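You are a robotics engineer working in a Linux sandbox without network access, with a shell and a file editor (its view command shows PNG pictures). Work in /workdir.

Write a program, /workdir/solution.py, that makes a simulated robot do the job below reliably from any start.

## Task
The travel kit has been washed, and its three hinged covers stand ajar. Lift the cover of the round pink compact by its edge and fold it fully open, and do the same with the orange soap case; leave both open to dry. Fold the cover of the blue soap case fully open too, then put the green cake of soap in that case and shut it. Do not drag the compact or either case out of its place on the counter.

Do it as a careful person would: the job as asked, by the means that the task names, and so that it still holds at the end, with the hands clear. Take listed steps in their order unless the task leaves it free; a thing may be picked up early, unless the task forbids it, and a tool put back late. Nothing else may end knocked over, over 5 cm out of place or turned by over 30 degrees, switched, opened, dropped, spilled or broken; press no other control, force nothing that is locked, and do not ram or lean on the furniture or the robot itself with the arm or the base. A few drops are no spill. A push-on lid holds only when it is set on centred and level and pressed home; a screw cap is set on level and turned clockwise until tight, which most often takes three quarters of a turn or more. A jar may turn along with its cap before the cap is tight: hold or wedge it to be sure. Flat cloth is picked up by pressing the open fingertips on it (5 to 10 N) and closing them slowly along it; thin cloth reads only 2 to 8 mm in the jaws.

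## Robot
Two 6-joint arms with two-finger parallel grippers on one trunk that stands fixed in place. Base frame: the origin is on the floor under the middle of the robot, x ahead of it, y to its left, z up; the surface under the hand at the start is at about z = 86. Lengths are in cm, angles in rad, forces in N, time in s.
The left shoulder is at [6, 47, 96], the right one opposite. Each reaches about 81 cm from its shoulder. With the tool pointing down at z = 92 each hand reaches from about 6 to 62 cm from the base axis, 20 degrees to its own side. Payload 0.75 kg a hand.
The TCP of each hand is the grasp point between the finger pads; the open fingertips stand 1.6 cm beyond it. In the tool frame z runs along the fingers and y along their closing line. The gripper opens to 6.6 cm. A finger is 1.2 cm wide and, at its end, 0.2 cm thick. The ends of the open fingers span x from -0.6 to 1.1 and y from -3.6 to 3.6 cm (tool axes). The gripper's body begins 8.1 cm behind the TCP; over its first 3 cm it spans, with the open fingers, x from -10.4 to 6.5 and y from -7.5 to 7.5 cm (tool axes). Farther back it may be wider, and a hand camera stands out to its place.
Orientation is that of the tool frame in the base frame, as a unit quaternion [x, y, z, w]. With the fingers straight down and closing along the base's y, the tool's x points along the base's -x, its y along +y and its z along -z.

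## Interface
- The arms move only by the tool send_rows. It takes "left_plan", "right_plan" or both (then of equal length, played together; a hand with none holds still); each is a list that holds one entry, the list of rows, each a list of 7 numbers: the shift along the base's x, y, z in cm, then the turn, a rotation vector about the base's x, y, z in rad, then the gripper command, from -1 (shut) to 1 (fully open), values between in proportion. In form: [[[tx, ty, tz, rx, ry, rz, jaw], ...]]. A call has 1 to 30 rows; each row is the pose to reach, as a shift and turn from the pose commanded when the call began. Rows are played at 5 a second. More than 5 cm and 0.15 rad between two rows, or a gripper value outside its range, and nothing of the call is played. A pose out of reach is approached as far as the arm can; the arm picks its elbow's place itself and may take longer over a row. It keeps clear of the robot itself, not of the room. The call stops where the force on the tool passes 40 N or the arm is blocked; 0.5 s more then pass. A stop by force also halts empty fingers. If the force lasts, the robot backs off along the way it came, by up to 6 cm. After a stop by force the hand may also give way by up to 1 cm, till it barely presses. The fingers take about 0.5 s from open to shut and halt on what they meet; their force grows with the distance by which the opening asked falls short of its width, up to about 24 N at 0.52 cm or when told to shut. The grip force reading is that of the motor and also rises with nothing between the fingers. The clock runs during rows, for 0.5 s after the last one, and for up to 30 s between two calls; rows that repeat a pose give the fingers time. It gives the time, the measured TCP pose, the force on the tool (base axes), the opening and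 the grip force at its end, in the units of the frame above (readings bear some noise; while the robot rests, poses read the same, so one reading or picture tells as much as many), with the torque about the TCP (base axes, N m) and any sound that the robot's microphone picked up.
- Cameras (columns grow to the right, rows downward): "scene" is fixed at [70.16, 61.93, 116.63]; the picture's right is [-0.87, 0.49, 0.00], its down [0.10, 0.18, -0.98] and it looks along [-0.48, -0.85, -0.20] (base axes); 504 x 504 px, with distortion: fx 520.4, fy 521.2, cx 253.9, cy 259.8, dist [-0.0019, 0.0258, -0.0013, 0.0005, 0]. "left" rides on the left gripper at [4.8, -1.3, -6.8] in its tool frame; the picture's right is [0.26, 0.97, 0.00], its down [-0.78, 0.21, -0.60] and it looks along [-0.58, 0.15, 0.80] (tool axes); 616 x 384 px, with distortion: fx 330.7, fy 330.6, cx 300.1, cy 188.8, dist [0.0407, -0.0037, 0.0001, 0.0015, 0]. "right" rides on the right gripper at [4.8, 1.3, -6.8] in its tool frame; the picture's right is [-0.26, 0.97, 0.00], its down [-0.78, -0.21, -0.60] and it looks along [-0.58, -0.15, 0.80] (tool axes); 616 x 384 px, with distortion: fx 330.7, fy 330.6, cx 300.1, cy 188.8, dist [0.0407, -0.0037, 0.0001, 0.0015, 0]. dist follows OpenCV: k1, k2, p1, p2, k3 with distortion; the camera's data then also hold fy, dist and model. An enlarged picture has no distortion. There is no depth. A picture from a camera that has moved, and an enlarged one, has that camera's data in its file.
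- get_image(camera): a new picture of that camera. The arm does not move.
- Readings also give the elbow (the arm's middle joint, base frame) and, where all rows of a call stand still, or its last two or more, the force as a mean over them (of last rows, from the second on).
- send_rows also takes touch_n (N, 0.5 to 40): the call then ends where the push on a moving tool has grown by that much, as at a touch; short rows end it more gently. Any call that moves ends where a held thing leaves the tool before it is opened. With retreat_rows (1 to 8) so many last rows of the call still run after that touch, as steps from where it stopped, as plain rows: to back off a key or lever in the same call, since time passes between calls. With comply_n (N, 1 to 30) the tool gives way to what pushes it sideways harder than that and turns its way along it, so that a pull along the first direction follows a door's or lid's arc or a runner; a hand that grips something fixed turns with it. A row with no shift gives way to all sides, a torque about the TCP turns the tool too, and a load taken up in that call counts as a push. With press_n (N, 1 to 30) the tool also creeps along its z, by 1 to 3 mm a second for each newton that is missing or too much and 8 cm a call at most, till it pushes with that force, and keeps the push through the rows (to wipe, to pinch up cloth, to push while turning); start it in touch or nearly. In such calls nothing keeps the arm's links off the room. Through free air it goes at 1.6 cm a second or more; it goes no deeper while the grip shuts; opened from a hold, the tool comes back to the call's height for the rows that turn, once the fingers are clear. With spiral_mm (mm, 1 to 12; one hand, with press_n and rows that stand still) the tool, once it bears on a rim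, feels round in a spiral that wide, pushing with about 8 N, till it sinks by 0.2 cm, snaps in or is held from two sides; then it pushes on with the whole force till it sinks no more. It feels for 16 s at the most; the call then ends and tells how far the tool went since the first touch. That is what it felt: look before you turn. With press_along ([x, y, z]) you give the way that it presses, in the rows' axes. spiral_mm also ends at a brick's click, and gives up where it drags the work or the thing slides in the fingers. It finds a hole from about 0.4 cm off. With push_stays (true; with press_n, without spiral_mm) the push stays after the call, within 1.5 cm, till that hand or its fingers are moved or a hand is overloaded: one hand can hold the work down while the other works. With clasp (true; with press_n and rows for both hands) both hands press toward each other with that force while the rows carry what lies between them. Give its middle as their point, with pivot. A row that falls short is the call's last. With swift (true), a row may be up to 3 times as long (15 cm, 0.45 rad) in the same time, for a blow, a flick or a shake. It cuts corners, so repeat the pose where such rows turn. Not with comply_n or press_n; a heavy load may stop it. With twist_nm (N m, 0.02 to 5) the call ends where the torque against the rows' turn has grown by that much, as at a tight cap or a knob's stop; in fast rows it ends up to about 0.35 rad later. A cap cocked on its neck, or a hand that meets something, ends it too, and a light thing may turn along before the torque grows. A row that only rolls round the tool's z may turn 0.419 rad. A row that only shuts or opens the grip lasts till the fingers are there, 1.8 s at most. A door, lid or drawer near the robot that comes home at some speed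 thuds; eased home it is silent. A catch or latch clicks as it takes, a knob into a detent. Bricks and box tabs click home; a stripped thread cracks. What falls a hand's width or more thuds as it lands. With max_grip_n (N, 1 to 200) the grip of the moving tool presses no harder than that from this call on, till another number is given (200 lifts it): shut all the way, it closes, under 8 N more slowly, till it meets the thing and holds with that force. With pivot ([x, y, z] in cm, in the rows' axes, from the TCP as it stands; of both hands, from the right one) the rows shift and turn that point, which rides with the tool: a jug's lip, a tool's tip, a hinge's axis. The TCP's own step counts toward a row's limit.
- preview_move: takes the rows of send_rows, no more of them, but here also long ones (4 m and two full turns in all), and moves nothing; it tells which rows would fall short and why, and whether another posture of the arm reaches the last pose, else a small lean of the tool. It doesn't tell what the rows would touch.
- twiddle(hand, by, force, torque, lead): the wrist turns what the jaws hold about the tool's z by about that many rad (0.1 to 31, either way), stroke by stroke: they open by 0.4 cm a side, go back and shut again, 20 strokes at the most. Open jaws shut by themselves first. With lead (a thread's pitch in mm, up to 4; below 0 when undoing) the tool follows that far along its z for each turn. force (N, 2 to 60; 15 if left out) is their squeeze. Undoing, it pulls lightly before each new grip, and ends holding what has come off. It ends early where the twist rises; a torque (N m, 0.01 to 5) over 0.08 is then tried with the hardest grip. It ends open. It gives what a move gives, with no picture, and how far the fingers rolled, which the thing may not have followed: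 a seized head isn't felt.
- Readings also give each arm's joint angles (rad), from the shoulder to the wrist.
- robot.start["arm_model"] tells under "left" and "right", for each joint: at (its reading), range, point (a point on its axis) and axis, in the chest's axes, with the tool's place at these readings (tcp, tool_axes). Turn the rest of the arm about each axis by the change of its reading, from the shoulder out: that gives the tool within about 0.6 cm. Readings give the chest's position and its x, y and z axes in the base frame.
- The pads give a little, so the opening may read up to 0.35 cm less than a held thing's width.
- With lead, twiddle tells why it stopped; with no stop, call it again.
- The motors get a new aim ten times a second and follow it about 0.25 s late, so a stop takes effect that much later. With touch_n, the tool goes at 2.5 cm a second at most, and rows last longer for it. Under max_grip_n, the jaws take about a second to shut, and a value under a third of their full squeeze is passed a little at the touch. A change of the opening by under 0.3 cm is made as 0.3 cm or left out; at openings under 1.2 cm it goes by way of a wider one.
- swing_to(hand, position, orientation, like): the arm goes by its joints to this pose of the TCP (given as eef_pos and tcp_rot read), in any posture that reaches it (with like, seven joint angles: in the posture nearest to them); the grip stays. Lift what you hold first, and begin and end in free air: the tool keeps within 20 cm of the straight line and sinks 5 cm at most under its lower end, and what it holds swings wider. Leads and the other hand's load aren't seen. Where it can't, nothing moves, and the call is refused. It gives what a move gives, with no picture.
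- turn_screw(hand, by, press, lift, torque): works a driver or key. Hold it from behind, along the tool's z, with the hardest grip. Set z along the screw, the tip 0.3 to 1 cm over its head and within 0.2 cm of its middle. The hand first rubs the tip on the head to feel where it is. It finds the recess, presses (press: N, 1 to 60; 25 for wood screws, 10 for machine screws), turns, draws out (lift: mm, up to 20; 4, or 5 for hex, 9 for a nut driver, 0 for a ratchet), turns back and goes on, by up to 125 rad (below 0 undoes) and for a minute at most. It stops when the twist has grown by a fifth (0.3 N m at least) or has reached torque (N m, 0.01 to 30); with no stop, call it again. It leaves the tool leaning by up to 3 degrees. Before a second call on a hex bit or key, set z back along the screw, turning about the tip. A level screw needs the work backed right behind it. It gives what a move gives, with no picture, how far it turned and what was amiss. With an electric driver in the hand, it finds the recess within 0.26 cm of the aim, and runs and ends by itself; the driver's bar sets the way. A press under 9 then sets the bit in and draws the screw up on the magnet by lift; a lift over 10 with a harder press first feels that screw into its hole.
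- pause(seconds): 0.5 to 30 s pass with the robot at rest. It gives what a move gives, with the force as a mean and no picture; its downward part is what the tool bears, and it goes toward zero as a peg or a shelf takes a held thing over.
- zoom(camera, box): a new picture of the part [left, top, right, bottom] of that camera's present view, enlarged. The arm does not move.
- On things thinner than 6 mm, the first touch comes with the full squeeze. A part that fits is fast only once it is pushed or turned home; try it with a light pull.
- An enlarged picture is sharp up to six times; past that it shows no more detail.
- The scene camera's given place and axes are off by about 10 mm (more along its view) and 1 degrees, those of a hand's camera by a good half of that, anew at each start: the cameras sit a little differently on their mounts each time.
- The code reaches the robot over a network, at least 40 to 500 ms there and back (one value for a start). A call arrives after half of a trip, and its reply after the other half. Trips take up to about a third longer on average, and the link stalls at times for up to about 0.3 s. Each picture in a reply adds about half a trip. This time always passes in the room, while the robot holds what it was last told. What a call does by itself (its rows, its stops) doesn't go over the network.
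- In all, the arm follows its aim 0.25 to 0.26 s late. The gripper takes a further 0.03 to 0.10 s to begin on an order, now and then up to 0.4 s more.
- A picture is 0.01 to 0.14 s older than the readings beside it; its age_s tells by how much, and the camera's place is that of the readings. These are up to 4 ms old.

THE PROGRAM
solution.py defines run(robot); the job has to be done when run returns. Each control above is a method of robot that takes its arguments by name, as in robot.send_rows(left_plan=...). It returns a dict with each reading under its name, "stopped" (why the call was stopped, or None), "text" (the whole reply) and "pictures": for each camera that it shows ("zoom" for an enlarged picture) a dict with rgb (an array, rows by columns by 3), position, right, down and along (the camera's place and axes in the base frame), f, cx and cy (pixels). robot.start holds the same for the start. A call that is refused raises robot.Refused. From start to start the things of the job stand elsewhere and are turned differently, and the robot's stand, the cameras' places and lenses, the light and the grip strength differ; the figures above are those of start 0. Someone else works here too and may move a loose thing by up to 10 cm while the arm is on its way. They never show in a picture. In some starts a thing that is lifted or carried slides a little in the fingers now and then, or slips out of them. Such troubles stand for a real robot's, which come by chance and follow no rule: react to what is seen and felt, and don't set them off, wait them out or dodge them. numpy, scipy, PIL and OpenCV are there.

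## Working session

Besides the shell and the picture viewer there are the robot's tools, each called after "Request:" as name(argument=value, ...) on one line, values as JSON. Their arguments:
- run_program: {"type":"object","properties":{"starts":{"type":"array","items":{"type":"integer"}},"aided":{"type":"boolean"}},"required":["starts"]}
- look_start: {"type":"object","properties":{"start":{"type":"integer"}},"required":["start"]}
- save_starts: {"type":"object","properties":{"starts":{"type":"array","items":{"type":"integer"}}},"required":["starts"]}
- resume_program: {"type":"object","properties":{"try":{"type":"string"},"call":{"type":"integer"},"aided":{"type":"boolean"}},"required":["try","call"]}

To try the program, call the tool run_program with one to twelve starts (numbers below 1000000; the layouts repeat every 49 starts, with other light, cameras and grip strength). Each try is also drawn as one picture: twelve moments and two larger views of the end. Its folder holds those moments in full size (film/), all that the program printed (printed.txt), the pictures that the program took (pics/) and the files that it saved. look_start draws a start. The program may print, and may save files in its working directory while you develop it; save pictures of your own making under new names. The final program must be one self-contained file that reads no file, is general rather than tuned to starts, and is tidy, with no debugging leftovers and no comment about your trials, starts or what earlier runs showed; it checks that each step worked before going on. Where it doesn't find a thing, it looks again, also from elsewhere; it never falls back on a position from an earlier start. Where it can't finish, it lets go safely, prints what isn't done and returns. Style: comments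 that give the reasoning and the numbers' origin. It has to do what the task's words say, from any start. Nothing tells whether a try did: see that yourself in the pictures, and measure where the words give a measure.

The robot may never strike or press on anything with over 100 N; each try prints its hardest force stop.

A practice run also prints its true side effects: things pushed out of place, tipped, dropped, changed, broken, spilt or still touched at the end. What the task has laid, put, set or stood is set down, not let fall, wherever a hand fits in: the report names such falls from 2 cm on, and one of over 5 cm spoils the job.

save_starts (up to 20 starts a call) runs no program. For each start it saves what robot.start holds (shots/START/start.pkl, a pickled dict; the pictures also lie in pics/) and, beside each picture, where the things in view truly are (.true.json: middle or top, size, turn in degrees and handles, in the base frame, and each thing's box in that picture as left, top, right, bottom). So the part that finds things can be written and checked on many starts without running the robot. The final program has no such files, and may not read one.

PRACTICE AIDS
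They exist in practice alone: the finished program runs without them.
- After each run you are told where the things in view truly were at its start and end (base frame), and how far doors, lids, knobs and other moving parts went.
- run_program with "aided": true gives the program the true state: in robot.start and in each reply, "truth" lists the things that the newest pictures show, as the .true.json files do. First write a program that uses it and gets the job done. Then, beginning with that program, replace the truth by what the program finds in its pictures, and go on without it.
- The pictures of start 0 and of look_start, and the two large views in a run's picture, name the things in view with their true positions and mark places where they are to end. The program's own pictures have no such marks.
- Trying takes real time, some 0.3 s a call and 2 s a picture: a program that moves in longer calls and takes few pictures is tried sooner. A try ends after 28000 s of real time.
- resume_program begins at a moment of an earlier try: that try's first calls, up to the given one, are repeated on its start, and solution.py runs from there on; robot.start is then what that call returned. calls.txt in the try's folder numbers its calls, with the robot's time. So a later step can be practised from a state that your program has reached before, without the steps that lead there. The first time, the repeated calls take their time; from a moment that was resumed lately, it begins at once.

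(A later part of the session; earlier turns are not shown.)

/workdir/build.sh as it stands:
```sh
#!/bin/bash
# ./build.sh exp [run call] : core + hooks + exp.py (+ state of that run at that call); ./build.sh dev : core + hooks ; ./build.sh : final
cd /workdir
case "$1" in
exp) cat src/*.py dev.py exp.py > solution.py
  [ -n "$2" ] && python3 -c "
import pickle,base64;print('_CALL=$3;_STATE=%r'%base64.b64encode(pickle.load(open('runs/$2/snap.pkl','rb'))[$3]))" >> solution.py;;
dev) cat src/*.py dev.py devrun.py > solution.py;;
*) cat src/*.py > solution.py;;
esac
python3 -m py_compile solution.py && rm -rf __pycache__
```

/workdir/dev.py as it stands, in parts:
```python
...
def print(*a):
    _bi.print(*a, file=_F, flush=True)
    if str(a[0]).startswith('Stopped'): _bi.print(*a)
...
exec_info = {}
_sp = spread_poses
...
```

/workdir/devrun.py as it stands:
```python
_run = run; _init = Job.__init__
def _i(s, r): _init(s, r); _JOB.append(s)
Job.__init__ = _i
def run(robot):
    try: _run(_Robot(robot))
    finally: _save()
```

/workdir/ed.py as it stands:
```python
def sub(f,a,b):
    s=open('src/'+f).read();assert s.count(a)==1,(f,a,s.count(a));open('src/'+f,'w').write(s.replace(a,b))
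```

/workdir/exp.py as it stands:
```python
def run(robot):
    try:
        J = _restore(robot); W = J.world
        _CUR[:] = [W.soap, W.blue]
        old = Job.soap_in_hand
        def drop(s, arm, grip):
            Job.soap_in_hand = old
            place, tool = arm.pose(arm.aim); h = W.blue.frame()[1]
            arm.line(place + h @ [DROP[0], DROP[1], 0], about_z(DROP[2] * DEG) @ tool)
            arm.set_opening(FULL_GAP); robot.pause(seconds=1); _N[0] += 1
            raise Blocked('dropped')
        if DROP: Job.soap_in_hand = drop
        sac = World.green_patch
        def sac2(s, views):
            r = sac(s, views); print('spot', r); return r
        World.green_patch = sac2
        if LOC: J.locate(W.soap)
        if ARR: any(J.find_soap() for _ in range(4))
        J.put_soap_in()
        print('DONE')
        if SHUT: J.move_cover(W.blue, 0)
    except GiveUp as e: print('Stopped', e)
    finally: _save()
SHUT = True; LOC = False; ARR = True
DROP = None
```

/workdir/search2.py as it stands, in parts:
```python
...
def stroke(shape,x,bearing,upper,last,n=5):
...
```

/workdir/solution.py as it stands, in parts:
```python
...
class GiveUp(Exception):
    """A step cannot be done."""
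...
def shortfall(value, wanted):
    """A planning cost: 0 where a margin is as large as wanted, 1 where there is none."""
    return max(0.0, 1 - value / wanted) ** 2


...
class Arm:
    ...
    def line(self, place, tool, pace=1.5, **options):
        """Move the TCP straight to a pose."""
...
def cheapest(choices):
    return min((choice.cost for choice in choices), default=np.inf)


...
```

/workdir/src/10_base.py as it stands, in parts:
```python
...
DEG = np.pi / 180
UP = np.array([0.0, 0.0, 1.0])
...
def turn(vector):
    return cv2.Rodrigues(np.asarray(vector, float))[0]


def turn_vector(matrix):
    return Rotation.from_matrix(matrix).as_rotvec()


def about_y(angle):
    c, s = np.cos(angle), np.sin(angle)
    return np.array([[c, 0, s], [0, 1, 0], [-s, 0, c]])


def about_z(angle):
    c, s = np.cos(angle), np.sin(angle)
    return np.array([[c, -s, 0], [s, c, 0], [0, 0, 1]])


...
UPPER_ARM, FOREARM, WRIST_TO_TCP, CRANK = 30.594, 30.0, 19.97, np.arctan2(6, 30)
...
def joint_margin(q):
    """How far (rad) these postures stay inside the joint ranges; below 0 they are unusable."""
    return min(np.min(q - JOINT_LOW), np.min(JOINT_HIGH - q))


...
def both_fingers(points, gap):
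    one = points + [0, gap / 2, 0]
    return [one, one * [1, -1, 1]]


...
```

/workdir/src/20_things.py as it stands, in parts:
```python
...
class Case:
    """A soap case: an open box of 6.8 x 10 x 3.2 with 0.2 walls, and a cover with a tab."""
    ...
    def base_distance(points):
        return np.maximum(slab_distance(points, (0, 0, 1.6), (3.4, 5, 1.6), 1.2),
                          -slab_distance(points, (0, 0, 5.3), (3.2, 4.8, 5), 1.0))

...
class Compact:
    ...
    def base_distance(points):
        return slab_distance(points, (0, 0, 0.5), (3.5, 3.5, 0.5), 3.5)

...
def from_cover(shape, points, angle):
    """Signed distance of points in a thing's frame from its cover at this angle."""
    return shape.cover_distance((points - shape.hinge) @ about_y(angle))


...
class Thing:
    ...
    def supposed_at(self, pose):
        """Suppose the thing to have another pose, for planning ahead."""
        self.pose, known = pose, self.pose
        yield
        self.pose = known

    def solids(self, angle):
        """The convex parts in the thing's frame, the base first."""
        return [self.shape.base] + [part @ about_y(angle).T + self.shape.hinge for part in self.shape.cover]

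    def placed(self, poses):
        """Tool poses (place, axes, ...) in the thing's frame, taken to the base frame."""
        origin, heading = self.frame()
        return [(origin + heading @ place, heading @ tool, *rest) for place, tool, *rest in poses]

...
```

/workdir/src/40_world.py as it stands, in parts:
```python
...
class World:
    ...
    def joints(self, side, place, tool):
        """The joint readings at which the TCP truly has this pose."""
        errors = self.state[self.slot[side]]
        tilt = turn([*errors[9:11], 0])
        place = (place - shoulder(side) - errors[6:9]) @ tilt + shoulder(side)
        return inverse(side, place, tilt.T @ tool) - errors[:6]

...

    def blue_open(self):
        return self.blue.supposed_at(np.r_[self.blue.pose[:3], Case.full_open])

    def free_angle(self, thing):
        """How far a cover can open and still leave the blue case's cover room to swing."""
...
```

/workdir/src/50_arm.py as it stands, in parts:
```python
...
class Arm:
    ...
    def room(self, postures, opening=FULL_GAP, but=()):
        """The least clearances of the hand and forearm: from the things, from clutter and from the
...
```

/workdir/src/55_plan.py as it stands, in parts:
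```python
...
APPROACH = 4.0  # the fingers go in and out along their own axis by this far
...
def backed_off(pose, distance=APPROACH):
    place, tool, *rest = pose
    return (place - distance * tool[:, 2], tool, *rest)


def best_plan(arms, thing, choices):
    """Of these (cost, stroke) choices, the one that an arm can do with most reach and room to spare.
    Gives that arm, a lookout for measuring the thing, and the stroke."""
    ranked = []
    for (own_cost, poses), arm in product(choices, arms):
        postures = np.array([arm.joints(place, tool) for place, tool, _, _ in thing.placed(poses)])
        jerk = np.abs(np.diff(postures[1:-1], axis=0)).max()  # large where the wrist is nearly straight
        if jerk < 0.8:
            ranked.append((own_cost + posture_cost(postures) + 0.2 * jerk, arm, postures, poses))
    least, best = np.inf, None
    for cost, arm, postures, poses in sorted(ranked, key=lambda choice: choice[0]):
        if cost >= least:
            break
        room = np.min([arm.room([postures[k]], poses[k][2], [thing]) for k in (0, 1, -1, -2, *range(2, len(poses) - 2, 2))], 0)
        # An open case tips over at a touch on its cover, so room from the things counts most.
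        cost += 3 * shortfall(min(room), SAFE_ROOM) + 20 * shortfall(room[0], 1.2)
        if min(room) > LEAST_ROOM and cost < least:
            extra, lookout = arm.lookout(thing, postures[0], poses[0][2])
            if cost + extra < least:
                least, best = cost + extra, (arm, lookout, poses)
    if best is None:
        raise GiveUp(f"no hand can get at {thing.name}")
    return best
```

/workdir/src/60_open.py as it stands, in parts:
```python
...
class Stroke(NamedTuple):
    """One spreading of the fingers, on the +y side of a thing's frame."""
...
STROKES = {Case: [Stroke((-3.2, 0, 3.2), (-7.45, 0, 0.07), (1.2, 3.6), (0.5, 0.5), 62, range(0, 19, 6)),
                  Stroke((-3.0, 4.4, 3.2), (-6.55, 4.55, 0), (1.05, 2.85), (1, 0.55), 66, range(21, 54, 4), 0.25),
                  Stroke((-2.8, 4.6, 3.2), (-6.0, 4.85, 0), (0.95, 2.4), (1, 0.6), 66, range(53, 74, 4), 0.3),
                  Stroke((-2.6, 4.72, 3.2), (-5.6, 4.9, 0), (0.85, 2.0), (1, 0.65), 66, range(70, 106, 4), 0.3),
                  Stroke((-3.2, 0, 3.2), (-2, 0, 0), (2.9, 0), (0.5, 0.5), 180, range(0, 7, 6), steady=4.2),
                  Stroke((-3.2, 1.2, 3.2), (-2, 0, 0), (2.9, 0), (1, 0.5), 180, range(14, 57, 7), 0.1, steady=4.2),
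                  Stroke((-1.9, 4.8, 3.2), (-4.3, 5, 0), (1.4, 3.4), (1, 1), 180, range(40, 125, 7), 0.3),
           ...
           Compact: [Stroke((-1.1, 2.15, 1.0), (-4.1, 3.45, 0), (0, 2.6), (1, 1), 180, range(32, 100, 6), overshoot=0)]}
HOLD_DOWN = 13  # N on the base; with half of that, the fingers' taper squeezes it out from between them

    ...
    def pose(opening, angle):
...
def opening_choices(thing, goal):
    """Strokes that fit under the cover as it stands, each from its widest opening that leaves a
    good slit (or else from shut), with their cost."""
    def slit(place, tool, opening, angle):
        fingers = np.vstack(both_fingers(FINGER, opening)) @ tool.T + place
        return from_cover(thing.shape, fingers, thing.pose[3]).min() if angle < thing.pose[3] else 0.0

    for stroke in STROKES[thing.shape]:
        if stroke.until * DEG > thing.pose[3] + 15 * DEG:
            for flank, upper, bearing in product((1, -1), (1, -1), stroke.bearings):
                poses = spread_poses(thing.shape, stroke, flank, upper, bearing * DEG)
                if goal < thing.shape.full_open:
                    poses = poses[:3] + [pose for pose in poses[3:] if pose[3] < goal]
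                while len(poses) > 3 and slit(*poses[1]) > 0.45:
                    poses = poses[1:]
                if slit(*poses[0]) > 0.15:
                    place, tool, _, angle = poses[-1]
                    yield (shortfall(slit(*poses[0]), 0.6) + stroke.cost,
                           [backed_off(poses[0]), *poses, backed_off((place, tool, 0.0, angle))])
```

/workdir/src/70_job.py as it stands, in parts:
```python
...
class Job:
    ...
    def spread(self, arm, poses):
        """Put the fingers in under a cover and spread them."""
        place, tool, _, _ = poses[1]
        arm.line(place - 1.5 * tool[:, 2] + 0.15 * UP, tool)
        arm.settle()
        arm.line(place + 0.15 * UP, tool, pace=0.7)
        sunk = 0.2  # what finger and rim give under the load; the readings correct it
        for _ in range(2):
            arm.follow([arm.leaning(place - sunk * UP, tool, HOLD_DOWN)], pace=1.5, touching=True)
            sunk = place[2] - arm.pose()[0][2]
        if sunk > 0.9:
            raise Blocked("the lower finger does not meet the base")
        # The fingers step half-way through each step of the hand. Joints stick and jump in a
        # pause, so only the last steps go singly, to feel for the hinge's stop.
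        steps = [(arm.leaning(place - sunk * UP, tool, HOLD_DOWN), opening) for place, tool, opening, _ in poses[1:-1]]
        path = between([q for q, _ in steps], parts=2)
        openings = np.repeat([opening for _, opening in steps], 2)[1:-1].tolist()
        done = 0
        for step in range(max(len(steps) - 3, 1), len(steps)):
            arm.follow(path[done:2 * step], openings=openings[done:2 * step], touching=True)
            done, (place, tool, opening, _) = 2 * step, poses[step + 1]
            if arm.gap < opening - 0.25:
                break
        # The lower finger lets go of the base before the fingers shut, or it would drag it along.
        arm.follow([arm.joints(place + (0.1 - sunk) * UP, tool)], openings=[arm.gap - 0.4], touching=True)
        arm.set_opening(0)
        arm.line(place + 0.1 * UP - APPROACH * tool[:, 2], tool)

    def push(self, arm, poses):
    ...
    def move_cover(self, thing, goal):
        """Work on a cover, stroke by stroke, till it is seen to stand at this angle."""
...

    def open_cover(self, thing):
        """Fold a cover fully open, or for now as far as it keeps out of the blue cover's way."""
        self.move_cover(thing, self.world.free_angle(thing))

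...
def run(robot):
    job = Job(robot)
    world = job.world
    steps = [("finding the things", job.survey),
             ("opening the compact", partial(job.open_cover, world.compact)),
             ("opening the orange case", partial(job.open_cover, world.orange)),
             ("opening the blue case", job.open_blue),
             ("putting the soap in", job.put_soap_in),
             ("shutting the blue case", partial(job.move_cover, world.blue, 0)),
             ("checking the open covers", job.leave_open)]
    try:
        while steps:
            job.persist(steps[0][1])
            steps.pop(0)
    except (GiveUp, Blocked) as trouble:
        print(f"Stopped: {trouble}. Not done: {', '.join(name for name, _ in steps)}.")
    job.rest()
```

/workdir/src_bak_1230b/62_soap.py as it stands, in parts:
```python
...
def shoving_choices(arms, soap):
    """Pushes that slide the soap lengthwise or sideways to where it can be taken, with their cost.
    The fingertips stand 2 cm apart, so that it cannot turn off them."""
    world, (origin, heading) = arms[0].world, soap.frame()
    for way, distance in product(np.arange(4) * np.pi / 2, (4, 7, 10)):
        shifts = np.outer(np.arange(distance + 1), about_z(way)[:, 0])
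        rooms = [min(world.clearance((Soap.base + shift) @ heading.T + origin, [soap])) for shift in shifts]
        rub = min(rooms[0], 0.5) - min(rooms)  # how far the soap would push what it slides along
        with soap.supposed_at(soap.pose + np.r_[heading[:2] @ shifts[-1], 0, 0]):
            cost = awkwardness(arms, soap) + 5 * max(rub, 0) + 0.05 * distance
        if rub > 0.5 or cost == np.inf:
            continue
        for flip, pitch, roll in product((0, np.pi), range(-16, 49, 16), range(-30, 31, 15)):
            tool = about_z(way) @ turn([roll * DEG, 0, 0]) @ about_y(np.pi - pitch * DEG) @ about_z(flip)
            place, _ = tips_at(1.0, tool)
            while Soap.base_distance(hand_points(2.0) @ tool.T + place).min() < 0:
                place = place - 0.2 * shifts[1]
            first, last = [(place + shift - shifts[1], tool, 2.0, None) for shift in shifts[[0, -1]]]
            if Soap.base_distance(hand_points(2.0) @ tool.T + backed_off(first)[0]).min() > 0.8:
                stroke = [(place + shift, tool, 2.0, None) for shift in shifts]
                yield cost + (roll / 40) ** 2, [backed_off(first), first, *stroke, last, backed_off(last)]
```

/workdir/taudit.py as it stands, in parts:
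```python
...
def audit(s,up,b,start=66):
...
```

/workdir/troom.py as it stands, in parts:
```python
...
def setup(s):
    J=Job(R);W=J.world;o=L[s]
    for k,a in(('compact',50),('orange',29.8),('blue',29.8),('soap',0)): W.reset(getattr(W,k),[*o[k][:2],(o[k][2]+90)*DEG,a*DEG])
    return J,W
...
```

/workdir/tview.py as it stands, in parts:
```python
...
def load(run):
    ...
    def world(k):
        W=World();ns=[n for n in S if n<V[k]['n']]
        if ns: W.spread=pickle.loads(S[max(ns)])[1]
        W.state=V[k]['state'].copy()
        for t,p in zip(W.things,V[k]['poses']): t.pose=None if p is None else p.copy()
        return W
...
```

```bash
cd /workdir && cat > tl48.py <<'EOF'
from troom import *
from troom import _sp
J,W=setup(48);th=W.blue;arm=J.arms[1]
A=[k for f in (0,1) for k in pickle.load(open('/tmp/a8_%d.pkl'%f,'rb'))]
S=list({s for s,b,a in A if b==102 and a['slit']>0.27 and a['tip']>0.18 and a['ent']>0.25 and a['ub']>0.27 and a['rail']>0.2})
S=[STROKES[Case][3]]+[Stroke(*s) for s in sorted(S)]
for st in S:
    for b in (98,102,106):
        poses=_sp(Case,st,1,1,b*DEG);poses=[backed_off(poses[0]),*poses]
        P=np.array([arm.joints(p,t) for p,t,_,_ in th.placed(poses)])
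        out=[]
        for ang in (40,50,60,75,90,105,125):
            W.compact.pose[3]=ang*DEG
            r=np.array([arm.room([q],p[2],[th]) for q,p in zip(P,poses)]);out.append(r[:,0].min())
        print(st.held[0],st.lifted[0],st.backs,st.across,b,'e%.2f jm%.2f'%(P[:,2].min()-CRANK,joint_margin(P)),'ctr %.2f'%r[:,2].min(),np.array(out))
EOF
timeout 400 python tl48.py
```

```text
-2.6 -5.6 (0.85, 2.0) (1, 0.65) 98 e0.46 jm0.06 ctr 0.06 [ 0.36  0.25 -0.14 -0.3  -0.29 -0.3  -0.26]
-2.6 -5.6 (0.85, 2.0) (1, 0.65) 102 e0.55 jm0.10 ctr -0.19 [ 0.74 -0.17 -0.3  -0.3  -0.3  -0.29 -0.28]
-2.6 -5.6 (0.85, 2.0) (1, 0.65) 106 e0.63 jm0.13 ctr -0.45 [-0.15 -0.29 -0.3  -0.29 -0.28 -0.28 -0.24]
-2.6 -5.6 (0.85, 2.05) (1, 0.65) 98 e0.46 jm0.06 ctr 0.13 [ 0.45  0.34 -0.1  -0.3  -0.3  -0.29 -0.29]
-2.6 -5.6 (0.85, 2.05) (1, 0.65) 102 e0.55 jm0.10 ctr -0.12 [ 0.82 -0.11 -0.29 -0.29 -0.28 -0.3  -0.29]
-2.6 -5.6 (0.85, 2.05) (1, 0.65) 106 e0.63 jm0.13 ctr -0.38 [-0.07 -0.3  -0.3  -0.3  -0.3  -0.3  -0.25]
-2.6 -5.6 (1.1, 2.3) (1, 0.65) 98 e0.43 jm0.05 ctr 0.11 [-0.04 -0.2  -0.2  -0.3  -0.3  -0.29 -0.28]
-2.6 -5.6 (1.1, 2.3) (1, 0.65) 102 e0.52 jm0.09 ctr -0.14 [ 0.28 -0.03 -0.3  -0.3  -0.28 -0.29 -0.28]
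-2.6 -5.6 (1.1, 2.3) (1, 0.65) 106 e0.60 jm0.12 ctr -0.39 [ 0.   -0.3  -0.3  -0.29 -0.28 -0.3  -0.28]
-2.6 -5.6 (1.1, 2.6) (1, 0.65) 98 e0.43 jm0.06 ctr 0.75 [ 1.02  0.98  0.4  -0.29 -0.27 -0.3  -0.28]
-2.6 -5.6 (1.1, 2.6) (1, 0.65) 102 e0.53 jm0.10 ctr 0.49 [ 1.28  0.53 -0.3  -0.3  -0.3  -0.29 -0.28]
-2.6 -5.6 (1.1, 2.6) (1, 0.65) 106 e0.61 jm0.13 ctr 0.23 [ 0.71 -0.3  -0.3  -0.29 -0.27 -0.29 -0.29]
-2.3 -5.6 (0.85, 2.35) (1, 0.65) 98 e0.48 jm0.10 ctr 0.54 [ 0.92  0.64 -0.3  -0.29 -0.28 -0.21 -0.29]
-2.3 -5.6 (0.85, 2.35) (1, 0.65) 102 e0.56 jm0.14 ctr 0.30 [ 0.34 -0.27 -0.3  -0.3  -0.29 -0.27 -0.27]
-2.3 -5.6 (0.85, 2.35) (1, 0.65) 106 e0.62 jm0.13 ctr 0.05 [-0.   -0.3  -0.3  -0.26 -0.28 -0.29 -0.27]
-2.3 -5.6 (1.1, 2.6) (1, 0.65) 98 e0.49 jm0.09 ctr 0.51 [ 1.26  0.73 -0.28 -0.3  -0.29 -0.28 -0.28]
-2.3 -5.6 (1.1, 2.6) (1, 0.65) 102 e0.58 jm0.12 ctr 0.28 [ 0.74 -0.21 -0.29 -0.28 -0.28 -0.27 -0.26]
-2.3 -5.6 (1.1, 2.6) (1, 0.65) 106 e0.65 jm0.10 ctr 0.04 [ 0.08 -0.29 -0.29 -0.29 -0.28 -0.22 -0.27]
-2.3 -5.2 (0.85, 2.05) (1, 0.65) 98 e0.47 jm0.08 ctr 0.52 [ 0.62  0.59  0.19 -0.3  -0.29 -0.3  -0.28]
-2.3 -5.2 (0.85, 2.05) (1, 0.65) 102 e0.57 jm0.11 ctr 0.27 [ 0.93  0.25 -0.29 -0.3  -0.3  -0.26 -0.29]
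-2.3 -5.2 (0.85, 2.05) (1, 0.65) 106 e0.64 jm0.14 ctr -0.00 [ 0.35 -0.3  -0.29 -0.3  -0.3  -0.2  -0.23]
-2.0 -5.2 (0.85, 2.05) (1, 0.65) 98 e0.53 jm0.10 ctr 0.11 [ 0.93  0.23 -0.29 -0.3  -0.29 -0.27 -0.27]
-2.0 -5.2 (0.85, 2.05) (1, 0.65) 102 e0.61 jm0.13 ctr -0.13 [ 0.3  -0.3  -0.3  -0.3  -0.28 -0.29 -0.3 ]
-2.0 -5.2 (0.85, 2.05) (1, 0.65) 106 e0.69 jm0.08 ctr -0.38 [-0.3  -0.3  -0.29 -0.27 -0.29 -0.27 -0.26]
```

```bash
cd /workdir && cat > texit.py <<'EOF'
from taudit import *
from troom import _sp
F=np.vstack(both_fingers(FIN,0))
S=STROKES[Case][:4]+[Stroke((-2.3,4.8,3.2),(-5.2,4.95,0),(0.85,2.05),(1,0.65),66,range(86,103,4))]
for i,s in enumerate(S):
    for b in list(s.bearings)[::2]+[s.bearings[-1]]:
        P=_sp(Case,s,1,1,b*DEG);p,t,op,a=P[-1];p=p-0.2*UP;out=[]
        for e in (P[-1],P[0]):
            p1,t1=backed_off(e)[:2];p1=p1+0.1*UP;sw=turn_vector(t1@t.T);d=[]
            for k in np.linspace(0,1,30):
                X=F@(turn(k*sw)@t).T+p+k*(p1-p);d.append((Case.base_distance(X).min(),from_cover(Case,X,52*DEG).min()))
            out.append(np.min(d,0))
        a=audit(s,1,b,29.8)
        print('S%d b%d'%(i,b),'own axis',out[0],'by entry',out[1],'turn %.0f'%(np.linalg.norm(sw)/DEG),*(['%s %.2f'%(k,a[k]) for k in ('slit','tip','ent','ub','inside','rail')] if i==4 else []))
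EOF
timeout 300 python texit.py; grep -n "best_plan\|exec_info" dev.py exp.py src/*.py
```

```text
S0 b0 own axis [1.   0.81] by entry [1.   0.81] turn 2
S0 b12 own axis [1.   0.79] by entry [1.   0.79] turn 4
S0 b18 own axis [1.   0.78] by entry [1.   0.78] turn 6
S1 b21 own axis [1.08 0.61] by entry [1.08 0.61] turn 9
S1 b29 own axis [1.11 0.65] by entry [1.11 0.65] turn 6
S1 b37 own axis [1.15 0.68] by entry [1.15 0.68] turn 5
S1 b45 own axis [1.2 0.7] by entry [1.2 0.7] turn 5
S1 b53 own axis [1.25 0.77] by entry [1.25 0.77] turn 7
S1 b53 own axis [1.25 0.77] by entry [1.25 0.77] turn 7
S2 b53 own axis [1.27 0.75] by entry [1.27 0.75] turn 8
S2 b61 own axis [1.33 0.79] by entry [1.33 0.79] turn 8
S2 b69 own axis [1.38 0.87] by entry [1.38 0.87] turn 10
S2 b73 own axis [1.41 0.88] by entry [1.41 0.88] turn 11
S3 b70 own axis [1.42 0.85] by entry [1.42 0.85] turn 12
S3 b78 own axis [1.42 0.89] by entry [1.42 0.89] turn 13
S3 b86 own axis [1.4  0.93] by entry [1.4  0.93] turn 15
S3 b94 own axis [1.38 0.97] by entry [1.38 0.97] turn 17
S3 b102 own axis [1.3  1.06] by entry [1.3  1.06] turn 19
S3 b102 own axis [1.3  1.06] by entry [1.3  1.06] turn 19
S4 b86 own axis [1.23 0.8 ] by entry [1.23 0.8 ] turn 15 slit 0.21 tip 0.45 ent 0.30 ub 0.35 inside 0.61 rail 1.77
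S4 b94 own axis [1.21 0.86] by entry [1.21 0.86] turn 17 slit 0.27 tip 0.41 ent 0.31 ub 0.36 inside 0.62 rail 1.28
S4 b102 own axis [1.16 0.97] by entry [1.16 0.97] turn 19 slit 0.35 tip 0.37 ent 0.32 ub 0.38 inside 0.63 rail 0.77
S4 b102 own axis [1.16 0.97] by entry [1.16 0.97] turn 19 slit 0.35 tip 0.37 ent 0.32 ub 0.38 inside 0.63 rail 0.77
dev.py:108:exec_info = {}
dev.py:112:    for p in P: exec_info[id(p[0])] = (STROKES[shape].index(stroke), flank, upper, round(bearing / DEG))
dev.py:117:    return (*exec_info.get(id(poses[1][0]), (-1, 0, poses[1][2], np.arccos(-poses[1][1][2, 2]) / DEG)), Q[:, 2].min() - CRANK, np.abs(np.diff(Q[1:-1], axis=0)).max(), room[0], room[1])
dev.py:118:_bp = best_plan
dev.py:119:def best_plan(arms, thing, choices):
src/55_plan.py:16:def best_plan(arms, thing, choices):
src/70_job.py:146:            arm, lookout, poses = best_plan(self.arms, thing, choices)
src/70_job.py:228:        arm, lookout, poses = best_plan(self.arms, thing, choices)
```

```bash
cd /workdir && cp -r src src_bak_1230c && cp solution.py solution_050.py && sed -n 105,135p dev.py && python - <<'EOF'
from ed import sub
sub('55_plan.py','''def best_plan(arms, thing, choices):
    """Of these (cost, stroke) choices, the one that an arm can do with most reach and room to spare.
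    Gives that arm, a lookout for measuring the thing, and the stroke."""''','''def cheapest(arms, thing, choices):
    """Of these (cost, stroke) choices, the one that an arm can do with most reach and room to spare.
    Gives its whole cost, and the plan: that arm, a lookout for measuring the thing, and the stroke."""''')
sub('55_plan.py','''                least, best = cost + extra, (arm, lookout, poses)
    if best is None:
        raise GiveUp(f"no hand can get at {thing.name}")
    return best
''','''                least, best = cost + extra, (arm, lookout, poses)
    return least, best


def best_plan(arms, thing, choices):
    _, best = cheapest(arms, thing, choices)
    if best is None:
        raise GiveUp(f"no hand can get at {thing.name}")
    return best
''')
sub('60_open.py','''                    place, tool, _, angle = poses[-1]
                    yield (shortfall(slit(*poses[0]), 0.6) + stroke.cost,
                           [backed_off(poses[0]), *poses, backed_off((place, tool, 0.0, angle))])''','''                    # After a case's first stroke the hand leaves the way it came, which takes least room.
                    place, tool, _, _ = poses[0 if stroke.until * DEG < HALF_OPEN else -1]
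                    yield (shortfall(slit(*poses[0]), 0.6) + stroke.cost,
                           [backed_off(poses[0]), *poses, backed_off((place, tool, 0.0, poses[-1][3]))])''')
sub('60_open.py','''HOLD_DOWN = 13 ''','''HALF_OPEN = 67 * DEG  # a case's first stroke ends just short of this
HOLD_DOWN = 13 ''')
sub('60_open.py','''range(70, 106, 4), 0.3),
''','''range(70, 106, 4), 0.3),
                  Stroke((-2.3, 4.8, 3.2), (-5.2, 4.95, 0), (0.85, 2.05), (1, 0.65), 66, range(94, 106, 4), 0.8),
''')
sub('70_job.py','''        arm.line(place + 0.1 * UP - APPROACH * tool[:, 2], tool)
''','''        place, tool, _, _ = poses[-1]
        arm.line(place + 0.1 * UP, tool)
''')
sub('70_job.py','''    def open_cover(self, thing):''','''    def lift_blue_early(self):
        """The first stroke on the blue cover needs the hand low beside the case. Where the other covers
        will stand in its way once open, it is done now; that cover is still folded open in its turn."""
        compact, orange, blue, _ = self.world.things
        now, _ = cheapest(self.arms, blue, opening_choices(blue, HALF_OPEN))
        with compact.supposed_open(self.world.free_angle(compact)), orange.supposed_open(self.world.free_angle(orange)):
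            later, _ = cheapest(self.arms, blue, opening_choices(blue, HALF_OPEN))
        if later > now + 5:  # about the cost of having only half a centimetre of room
            self.move_cover(blue, HALF_OPEN)

    def open_cover(self, thing):''')
sub('70_job.py','''             ("opening the compact",''','''             ("making room for the blue cover", job.lift_blue_early),
             ("opening the compact",''')
sub('20_things.py','''    def solids(self, angle):''','''    def supposed_open(self, angle):
        return self.supposed_at(np.r_[self.pose[:3], angle])

    def solids(self, angle):''')
sub('40_world.py','''    def blue_open(self):
        return self.blue.supposed_at(np.r_[self.blue.pose[:3], Case.full_open])

''','')
EOF
grep -n "blue_open\|APPROACH" src/*.py dev.py exp.py t*.py | cut -c1-170
```

```text
_sic = World.soap_in_case
def _sic2(s, view): r = _sic(s, view); print("soap in case", r); return r
World.soap_in_case = _sic2
exec_info = {}
_sp = spread_poses
def spread_poses(shape, stroke, flank, upper, bearing):
    P = _sp(shape, stroke, flank, upper, bearing)
    for p in P: exec_info[id(p[0])] = (STROKES[shape].index(stroke), flank, upper, round(bearing / DEG))
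    return P
def _info(arm, thing, poses):
    Q = np.array([arm.joints(p, t) for p, t, _, _ in thing.placed(poses)])
    room = np.min([arm.room([q], p[2], [thing]) for q, p in zip(Q, poses)], 0)
    return (*exec_info.get(id(poses[1][0]), (-1, 0, poses[1][2], np.arccos(-poses[1][1][2, 2]) / DEG)), Q[:, 2].min() - CRANK, np.abs(np.diff(Q[1:-1], axis=0)).max(), room[0], room[1])
_bp = best_plan
def best_plan(arms, thing, choices):
    arm, lookout, poses = r = _bp(arms, thing, choices)
    print('plan', thing.name[4:], arm.side, np.round(_info(arm, thing, poses), 2)); return r
_pls = plan_soap
def plan_soap(world, *a):
    r = _pls(world, *a)
    if r is None: print('no hold'); return r
    carry = r[0]
    print('plan soap', carry.arm.side, 'cost %.2f' % carry.cost, 'direct' if carry.target is world.blue else carry.target.pose[:2]); return r
_mc = Job.move_cover
def _mc2(s, th, g):
    _CUR[:] = [th]; _mc(s, th, g); _CUR[:] = []
Job.move_cover = _mc2
_ps = Job.move_soap
def _ps2(s, *a, **k): _CUR[:] = [s.world.soap, s.world.blue]; return _ps(s, *a, **k)
Job.move_soap = _ps2
_lo = Job.leave_open
src/55_plan.py:7:APPROACH = 4.0  # the fingers go in and out along their own axis by this far
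src/55_plan.py:11:def backed_off(pose, distance=APPROACH):
src/62_soap.py:125:    with world.blue_open():
src/62_soap.py:135:        with world.blue_open(), world.soap.supposed_at(np.r_[spot, heading, 0]):
src/64_shut.py:37:    for place, _, _, angle in [backed_off(end, share * APPROACH) for end in (first, last) for share in (0, 0.25, 0.5, 1)]:
src/70_job.py:295:            with self.world.blue_open():
```

```bash
cd /workdir && cat src/62_soap.py src/64_shut.py
```

```text
# ---------------------------------------------------------------- moving the soap
# The soap is gripped across its width. The hand may pitch freely about the closing line, which
# lets it reach far; what it pitches or rolls between taking and leaving the soap tilts the soap.

GRIP_HEIGHT = 1.7  # fingertips high on the soap's upright sides, so that it hangs low in the case
RELEASE_GAP = 5.55  # the soap's 5.2 and a little
CARRY_HEIGHT = 4.3  # of the soap's underside: over the rim, but low in case it slips out
RAKE_GAP = 2.0  # for pushing the soap; between fingertips so far apart it cannot turn away
FINGERTIPS = np.array([0.2, 0, TIP])


class Hold(NamedTuple):
    """A way to have the fingers across the soap, or across the case: tool axes in that frame."""
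    cost: float
    pitch: float
    tool: np.ndarray
    wrist: float  # the last joint's angle


class Carry(NamedTuple):
    cost: float
    arm: Arm
    take: np.ndarray
    target: Thing
    leave: np.ndarray


def tips_at(height, tool):
    return height * UP - tool @ FINGERTIPS, tool


def holds(arm, thing):
    """The ways in which an arm can get at the soap or into the case, and back out."""
    world, found = arm.world, []
    # On the soap, the fingers need room all the way as they shut, or they would take a wall with it.
    height, openings, rolls = ((GRIP_HEIGHT, (FULL_GAP, 5.9, 5.2), [0]) if thing.shape is Soap
                               else (3, [RELEASE_GAP], range(-32, 33, 8)))
    for flip, pitch, roll in product((90, -90), range(-48, 49, 8), rolls):
        tool = about_y(roll * DEG) @ about_z(flip * DEG) @ about_y(np.pi - pitch * DEG)
        poses = thing.placed([tips_at(height, tool), backed_off(tips_at(height, tool))])
        postures = np.array([arm.joints(*pose) for pose in poses])
        cost = posture_cost(postures)
        room = np.min([arm.room(postures, opening, [world.soap, thing]) for opening in openings]) if cost < np.inf else 0
        if room > 0.3:
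            # Slanting fingers get less deep into the case, which leaves the soap a longer fall.
            found.append(Hold(cost + 2 * shortfall(room, 2) + (pitch / 90) ** 2 + (roll / 18) ** 2, pitch, tool, postures[0, 5]))
    return found


def carries(arm, takes, target, leaves):
    """Pairs of holds. The soap may come down tilted by 16 degrees end to end. It turns the short
    way round, which must not lead past the wrist's stop."""
    return [Carry(take.cost + leave.cost + ((take.pitch - leave.pitch) / 25) ** 2, arm, take.tool, target, leave.tool)
            for take in takes for leave in leaves if abs(take.pitch - leave.pitch) <= 16 and abs(take.wrist - leave.wrist) < 2.8]


def release_pose(target, soap, tool):
    """The lowest pose in which the held soap (points in the tool frame) can be let go: on the
    counter, or else with neither it nor the opened fingers touching the case."""
    soap = soap @ tool.T
    middle = (soap.min(0) + soap.max(0)) / 2
    if target.shape is Soap:
        return target.placed([(-np.r_[middle[:2], soap[:, 2].min()], tool)])[0]
    fingers = np.vstack(both_fingers(finger_points(np.arange(0, 5, 0.15), 3), RELEASE_GAP)) @ tool.T
    for height, aside in product(np.arange(1.6, 6, 0.1), (0, 0.15, -0.15, 0.3, -0.3)):
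        place = np.array([aside, 0, height]) - middle
        if Case.base_distance(fingers + place - 0.25 * UP).min() > 0 and Case.base_distance(soap + place).min() > 0.1:
            break
    return target.placed([(place, tool)])[0]


def raised(place, tool, soap):
    """This pose lifted till the held soap is at the height for carrying."""
    return place + (COUNTER + CARRY_HEIGHT - (soap @ tool.T + place)[:, 2].min()) * UP, tool


def carry_route(arm, start, goal, soap):
    """Postures that carry the soap between two poses, round the open covers or else over them."""
    swing = turn_vector(goal[1] @ start[1].T)
    along = unit((goal[0] - start[0]) * [1, 1, 0] + 1e-6)
    aside = np.cross(UP, along)
    detours = [[start[0] + side * aside, goal[0] + side * aside + past * along]
               for side in (4, -4, 8, -8, 12, -12) for past in (0, -5)]
    points = np.vstack([soap, hand_points(RELEASE_GAP)])
    for detour in [[], *detours, [start[0] + 7 * UP, goal[0] + 7 * UP]]:
        places = np.vstack([start[0], between([start[0], *detour, goal[0]], 2.0)])
        poses = [(place, turn(k / (len(places) - 1) * swing) @ start[1]) for k, place in enumerate(places)]
        postures = np.array([arm.joints(*pose) for pose in poses])
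        if joint_margin(postures) > -0.05 and np.abs(np.diff(postures, axis=0)).max() < 0.8:
            rooms = np.array([arm.world.clearance(points @ tool.T + place, [arm.world.soap]) for place, tool in poses])
            if np.all(rooms > np.minimum(rooms[[0, -1]].min(0), 1.0) - 0.3):
                return postures
    return None


def first_workable(choices):
    """The first of these carries that has a route, with lookouts for measuring the soap and the target."""
    for carry in choices[:12]:
        arm, grip = carry.arm, tips_at(GRIP_HEIGHT, carry.take)
        soap = (Soap.base - grip[0]) @ grip[1]
        start, goal = arm.world.soap.placed([grip])[0], release_pose(carry.target, soap, carry.leave)
        if carry_route(arm, raised(*start, soap), raised(*goal, soap), soap) is not None:
            lookouts = [arm.lookout(thing, arm.joints(*backed_off(pose)), FULL_GAP)[1]
                        for thing, pose in ((arm.world.soap, start), (carry.target, goal))]
            if all(lookout is not None for lookout in lookouts):
                return carry, *lookouts
    return None


def cheapest(choices):
    return min((choice.cost for choice in choices), default=np.inf)


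def plan_soap(world, arms, into_case, slack):
    """A carry of the soap into the blue case; or, if that is not yet wanted or costs over `slack` more
    than it need, to a spot on the counter from which it is easier: nearer the other arm, lying another
    way or clear of a cover. Gives None if no hand can take the soap."""
    def best_carry(takes, target, leaves, limit=np.inf):
        pairs = [carry for arm in arms for carry in carries(arm, takes[arm], target, leaves[arm]) if carry.cost < limit]
        return first_workable(sorted(pairs, key=lambda carry: carry.cost))

    takes = {arm: holds(arm, world.soap) for arm in arms}
    with world.blue_open():
        leaves = {arm: holds(arm, world.blue) for arm in arms}
    least = min(map(cheapest, leaves.values()))
    direct = best_carry(takes, world.blue, leaves) if into_case else None
    if direct and direct[0].cost < least + slack:
        return direct
    if not any(takes.values()):
        return None
    spots = sorted(product(range(22, 46, 4), range(-16, 17, 4)), key=lambda spot: np.linalg.norm(spot - world.soap.pose[:2]))
    for spot, heading in product(spots, np.arange(0, 180, 30) * DEG):
        with world.blue_open(), world.soap.supposed_at(np.r_[spot, heading, 0]):
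            if min(world.clearance(Soap.base * [0, 0, 1] + [*spot, COUNTER], [world.soap])) < 7:
                continue
            target, there = copy(world.soap), {arm: holds(arm, world.soap) for arm in arms}
            easy = best_carry(there, world.blue, leaves, least + slack / 2)
        plan = easy and best_carry(takes, target, there, min(map(cheapest, takes.values())) + 2.5 * slack)
        if plan:
            return plan
    return direct


def awkwardness(arms, soap):
    return min(cheapest(holds(arm, soap)) for arm in arms)


def rakes(way):
    """Tool axes that have the fingers side by side across this heading, with their cost."""
    for flip, pitch, roll in product((0, np.pi), range(-48, 49, 16), range(-45, 46, 15)):
        yield (roll / 40) ** 2 + (min(pitch, 0) / 40) ** 2, about_z(way) @ turn([roll * DEG, 0, 0]) @ about_y(np.pi - pitch * DEG) @ about_z(flip)


def raking(places, tool):
    """The stroke that goes through these places, and ends by drawing back one step."""
    stroke = [(place, tool, RAKE_GAP, None) for place in places]
    return [backed_off(stroke[0]), *stroke, stroke[-2], backed_off(stroke[-2])]


def shoving_choices(arms, soap):
    """Pushes that slide the soap lengthwise or sideways to where it can be taken, with their cost."""
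    world, (origin, heading) = arms[0].world, soap.frame()
    for way, distance in product(np.arange(4) * np.pi / 2, (4, 7, 10)):
        shifts = np.outer(np.arange(distance + 1), about_z(way)[:, 0])
        rooms = [min(world.clearance((Soap.base + shift) @ heading.T + origin, [soap])) for shift in shifts]
        rub = min(rooms[0], 0.5) - min(rooms)  # how far the soap would push what it slides along
        with soap.supposed_at(soap.pose + np.r_[heading[:2] @ shifts[-1], 0, 0]):
            cost = awkwardness(arms, soap) + 5 * max(rub, 0) + 0.05 * distance
        if rub > 0.5 or cost == np.inf:
            continue
        for awkward, tool in rakes(way):
            hand, place = hand_points(RAKE_GAP) @ tool.T, tips_at(1.0, tool)[0]
            while Soap.base_distance(hand + place).min() < 0:
                place = place - 0.2 * shifts[1]
            poses = raking([place - shifts[1], *(place + shifts)], tool)
            if Soap.base_distance(hand + poses[0][0]).min() > 0.8:
                yield cost + awkward, poses


def brushing_choices(case, spot, across):
    """Sweeps at the height of the case's rim that lay the soap flat, in the case's frame. Soap that leans
    on the case goes in if its middle is within the walls, and else off; elsewhere it is pushed over."""
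    origin, heading = case.frame()
    spot = (spot - origin) @ heading * [1, 1, 0]
    out = spot - np.clip(spot, [0, -1.6, 0], [0, 1.6, 0])  # from the line that has the walls 3.2 cm off
    beyond, out = np.linalg.norm(out) - 3.2, unit(out)
    wall = spot - beyond * out
    sweeps = ([(wall, -out, 0)] if beyond < 0 else [(wall, out, 7)] if beyond < 4
              else [(spot, side * across @ heading, 4) for side in (1, -1)])
    for middle, way, past in sweeps:
        for awkward, tool in rakes(np.arctan2(way[1], way[0])):
            hand = hand_points(RAKE_GAP) @ tool.T
            level = middle - tool @ FINGERTIPS * [1, 1, 0] + (3.6 - hand[:, 2].min()) * UP
            poses = raking(level + np.outer(np.arange(-4, past + 1), way), tool)
            if all(from_cover(Case, hand + place, case.pose[3]).min() > 1 for place, *_ in poses):
                yield awkward, poses


# ---------------------------------------------------------------- shutting a cover
# With the soap in it, the base stays put under a push that is square to the cover; a push down on
# a cover that leans back would slide it. So a finger first gets behind the cover and brings it
# over, and then the shut fingers press it home from above.

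BROUGHT_OVER = 55 * DEG
# Places on the cover's outer face for the fingertip, from the hinge and 1 cm or more from its edges.
SPOTS = np.array([(-5.6, 0, 1.1), (-5, 3.3, 1.1), (-5, -3.3, 1.1), (-5.9, 3.7, 1.1), (-5.9, -3.7, 1.1)])
STANDOFF = 1.0  # the finger comes and goes this far from the cover


def push_poses(tool, opening, spot, start, until):
    """A stroke in which a finger, its tip over `spot` on the cover, pushes it without sliding on
    it. Gives how squarely it pushes (a cosine), or None if it would slip off or the hand would touch."""
    def outward(angle):
        return about_y(angle if until else angle / 2) @ UP  # past upright, a push from above will do

    fingers, finger = both_fingers(FINGER, opening), np.sign(tool[:, 1] @ outward(start))
    pushing = (fingers[int(finger < 0)] if opening else np.vstack(fingers)) @ tool.T
    place = Case.hinge + about_y(start) @ spot - tool @ (FINGERTIPS + [0, finger * opening / 2, 0]) + 3 * outward(start)
    angles = np.linspace(start, until, int((start - until) / (12 * DEG)) + 2)
    poses, square = [], 1.0
    for angle in angles:
        for _ in range(3 if poses else 6):
            gaps = from_cover(Case, pushing + place, angle)
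            place = place - gaps.min() * outward(angle)
        square = min(square, from_cover(Case, pushing + place + STANDOFF * outward(angle), angle).min() / STANDOFF)
        if abs(gaps.min()) > 0.1 or square < 0.7:
            return None
        poses.append((place, tool, opening, angle))
        lever = pushing[gaps.argmin()] + place - Case.hinge
        place = place + about_y(angles[1] - angles[0]) @ lever - lever
    first, last = [(place + STANDOFF * outward(angle), tool, opening, angle) for place, _, _, angle in (poses[0], poses[-1])]
    hand = hand_points(opening) @ tool.T
    for place, _, _, angle in [backed_off(end, share * APPROACH) for end in (first, last) for share in (0, 0.25, 0.5, 1)]:
        if min(from_cover(Case, hand + place, angle).min(), Case.base_distance(hand + place).min()) < 0.7:
            return None
    if min(Case.base_distance(hand + place).min() for place, *_ in poses) < 0.5:
        return None
    return square, [backed_off(first), first, *poses, last, backed_off(last)]


def shutting_choices(arms, thing):
    """Pushes on the cover as it stands, the handiest first, with their cost."""
    start = thing.pose[3]
    until, openings, spots = (BROUGHT_OVER, (0, FULL_GAP), SPOTS) if start > BROUGHT_OVER + 25 * DEG else (0, [0], SPOTS[:1])
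    middle, tools = Case.hinge + about_y(start) @ SPOTS[0], []
    for heading, pitch, roll in product(range(0, 360, 6), (15, 25, 35, 43, 51, 57, 62, 66, 69, 72, 76, 80), (-20, 0, 20, 160, 180, 200)):
        along = about_z(heading * DEG) @ about_y(np.pi - pitch * DEG) @ UP
        # The fingers close across the cover to hook it, and level to press it.
        tool = np.roll(axes(along, about_y(start) @ UP if until else np.cross(UP, along)), -1, 1) @ about_z((roll + 90) * DEG)
        for arm in arms:
            q = arm.joints(*thing.placed([(middle - 3 * along, tool)])[0])
            if joint_margin(q) > 0:
                tools.append((posture_cost(q) + 3 * shortfall(min(arm.room([q], 0.0, [thing])), SAFE_ROOM + 1), tool))
    for (_, tool), opening, spot in product(sorted(tools, key=lambda entry: entry[0]), openings, spots):
        found = push_poses(tool, opening, spot, start, until)
        if found:  # a push off the middle tends to turn the base
            yield 3 * (1 - found[0]) + 0.1 * abs(spot[1]), found[1]
```

```bash
cd /workdir && python - <<'EOF'
from ed import sub
sub('55_plan.py','def cheapest(arms, thing, choices):','def weigh(arms, thing, choices):')
sub('55_plan.py','_, best = cheapest(arms, thing, choices)','_, best = weigh(arms, thing, choices)')
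sub('70_job.py','now, _ = cheapest(','now, _ = weigh(')
sub('70_job.py','later, _ = cheapest(','later, _ = weigh(')
sub('70_job.py','with self.world.blue_open():','with self.world.blue.supposed_open(Case.full_open):')
sub('62_soap.py','''    with world.blue_open():
        leaves''','''    with world.blue.supposed_open(Case.full_open):
        leaves''')
sub('62_soap.py','with world.blue_open(), world.soap','with world.blue.supposed_open(Case.full_open), world.soap')
sub('62_soap.py','''        yield (roll / 40) ** 2 + (min(pitch, 0) / 40) ** 2, about_z(way) @ turn([roll * DEG, 0, 0]) @ about_y(np.pi - pitch * DEG) @ about_z(flip)
''','''        tool = about_z(way) @ turn([roll * DEG, 0, 0]) @ about_y(np.pi - pitch * DEG) @ about_z(flip)
        yield (roll / 40) ** 2 + (min(pitch, 0) / 40) ** 2, tool
''')
EOF
./build.sh dev; grep -n "blue_open" src/*.py dev.py devrun.py exp.py
cat > tearly2.py <<'EOF'
from troom import *
def plan(J,th,goal):
    c,best=weigh(J.arms,th,opening_choices(th,goal))
    if best is None: return c,'NONE'
    arm,lk,poses=best
    P=np.array([arm.joints(p,t) for p,t,_,_ in th.placed(poses)])
    r=np.min([arm.room([P[k]],poses[k][2],[th]) for k in range(len(P))],0)
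    i=exec_info[id(poses[1][0])]
    return c,'c%.1f %s S%d b%d room %.1f/%.1f/%.1f e%.2f end %.0f'%(c,arm.side[0],i[0],i[3],*r,P[:,2].min()-CRANK,poses[-1][3]/DEG)
for s in range(int(sys.argv[1]),49,2):
    J,W=setup(s);t=time.time();now=plan(J,W.blue,HALF_OPEN)
    W.compact.pose[3]=125*DEG;W.orange.pose[3]=W.free_angle(W.orange)
    late=plan(J,W.blue,HALF_OPEN)
    if late[0]>2.5: print('L%d %s late: %s | early: %s  (%.0fs)'%(s,'EARLY' if late[0]>now[0]+5 else '     ',late[1],now[1],time.time()-t),flush=True)
EOF
(timeout 550 python tearly2.py 0 >/tmp/e1.txt 2>&1 &); timeout 550 python tearly2.py 1; sleep 10; cat /tmp/e1.txt
```

```text
L3       late: c2.6 r S1 b41 room 1.2/7.4/3.0 e0.70 end 66 | early: c1.5 r S1 b45 room 1.5/7.5/2.9 e0.79 end 66  (2s)
L17       late: c3.2 l S2 b53 room 1.0/7.0/2.5 e0.75 end 66 | early: c0.8 l S2 b57 room 5.6/7.4/2.4 e0.83 end 66  (5s)
L33 EARLY late: c25.7 r S2 b61 room 0.2/0.7/2.2 e0.41 end 66 | early: c1.6 r S3 b78 room 1.8/1.6/1.2 e0.86 end 66  (2s)
L43 EARLY late: c11.0 r S3 b78 room 0.8/6.8/1.2 e0.48 end 66 | early: c4.3 r S4 b94 room 1.5/7.7/0.8 e0.77 end 66  (1s)
L47       late: c4.6 l S0 b0 room 0.9/4.4/3.1 e0.69 end 62 | early: c0.3 l S0 b12 room 4.9/4.5/3.1 e0.93 end 62  (1s)
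L20 EARLY late: c25.8 l S1 b53 room 0.0/7.2/2.6 e0.60 end 66 | early: c1.0 l S2 b61 room 2.1/7.6/2.2 e0.81 end 66  (1s)
L22       late: c3.5 l S3 b90 room 2.1/0.6/0.3 e0.74 end 66 | early: c3.3 l S4 b94 room 6.4/1.3/0.5 e0.84 end 66  (2s)
L28       late: c5.0 l S3 b90 room 1.4/3.1/0.5 e0.63 end 66 | early: c3.3 l S4 b98 room 5.4/4.2/0.5 e0.82 end 66  (2s)
L32       late: c2.9 l S3 b82 room 1.0/11.8/0.8 e2.13 end 66 | early: c0.4 l S1 b37 room 2.9/7.0/3.0 e1.03 end 66  (2s)
L36       late: c2.9 r S4 b94 room 1.1/15.8/0.8 e1.33 end 66 | early: c0.3 l S0 b6 room 2.9/9.6/3.1 e1.02 end 62  (3s)
L38 EARLY late: c10.0 l S4 b102 room 1.5/5.3/-0.2 e0.51 end 67 | early: c3.4 r S1 b45 room 0.9/7.4/2.9 e0.74 end 66  (3s)
L40 EARLY late: c19.9 r S3 b74 room 0.1/8.1/1.4 e1.19 end 66 | early: c2.8 r S1 b53 room 1.0/7.0/2.6 e0.89 end 66  (2s)
L48 EARLY late: c40.0 r S3 b102 room -0.3/4.8/-0.2 e0.55 end 66 | early: c16.1 r S4 b98 room 0.6/4.6/0.5 e0.47 end 66  (1s)
```

```bash
cd /workdir; ./build.sh dev
```

```text
(no output)
```

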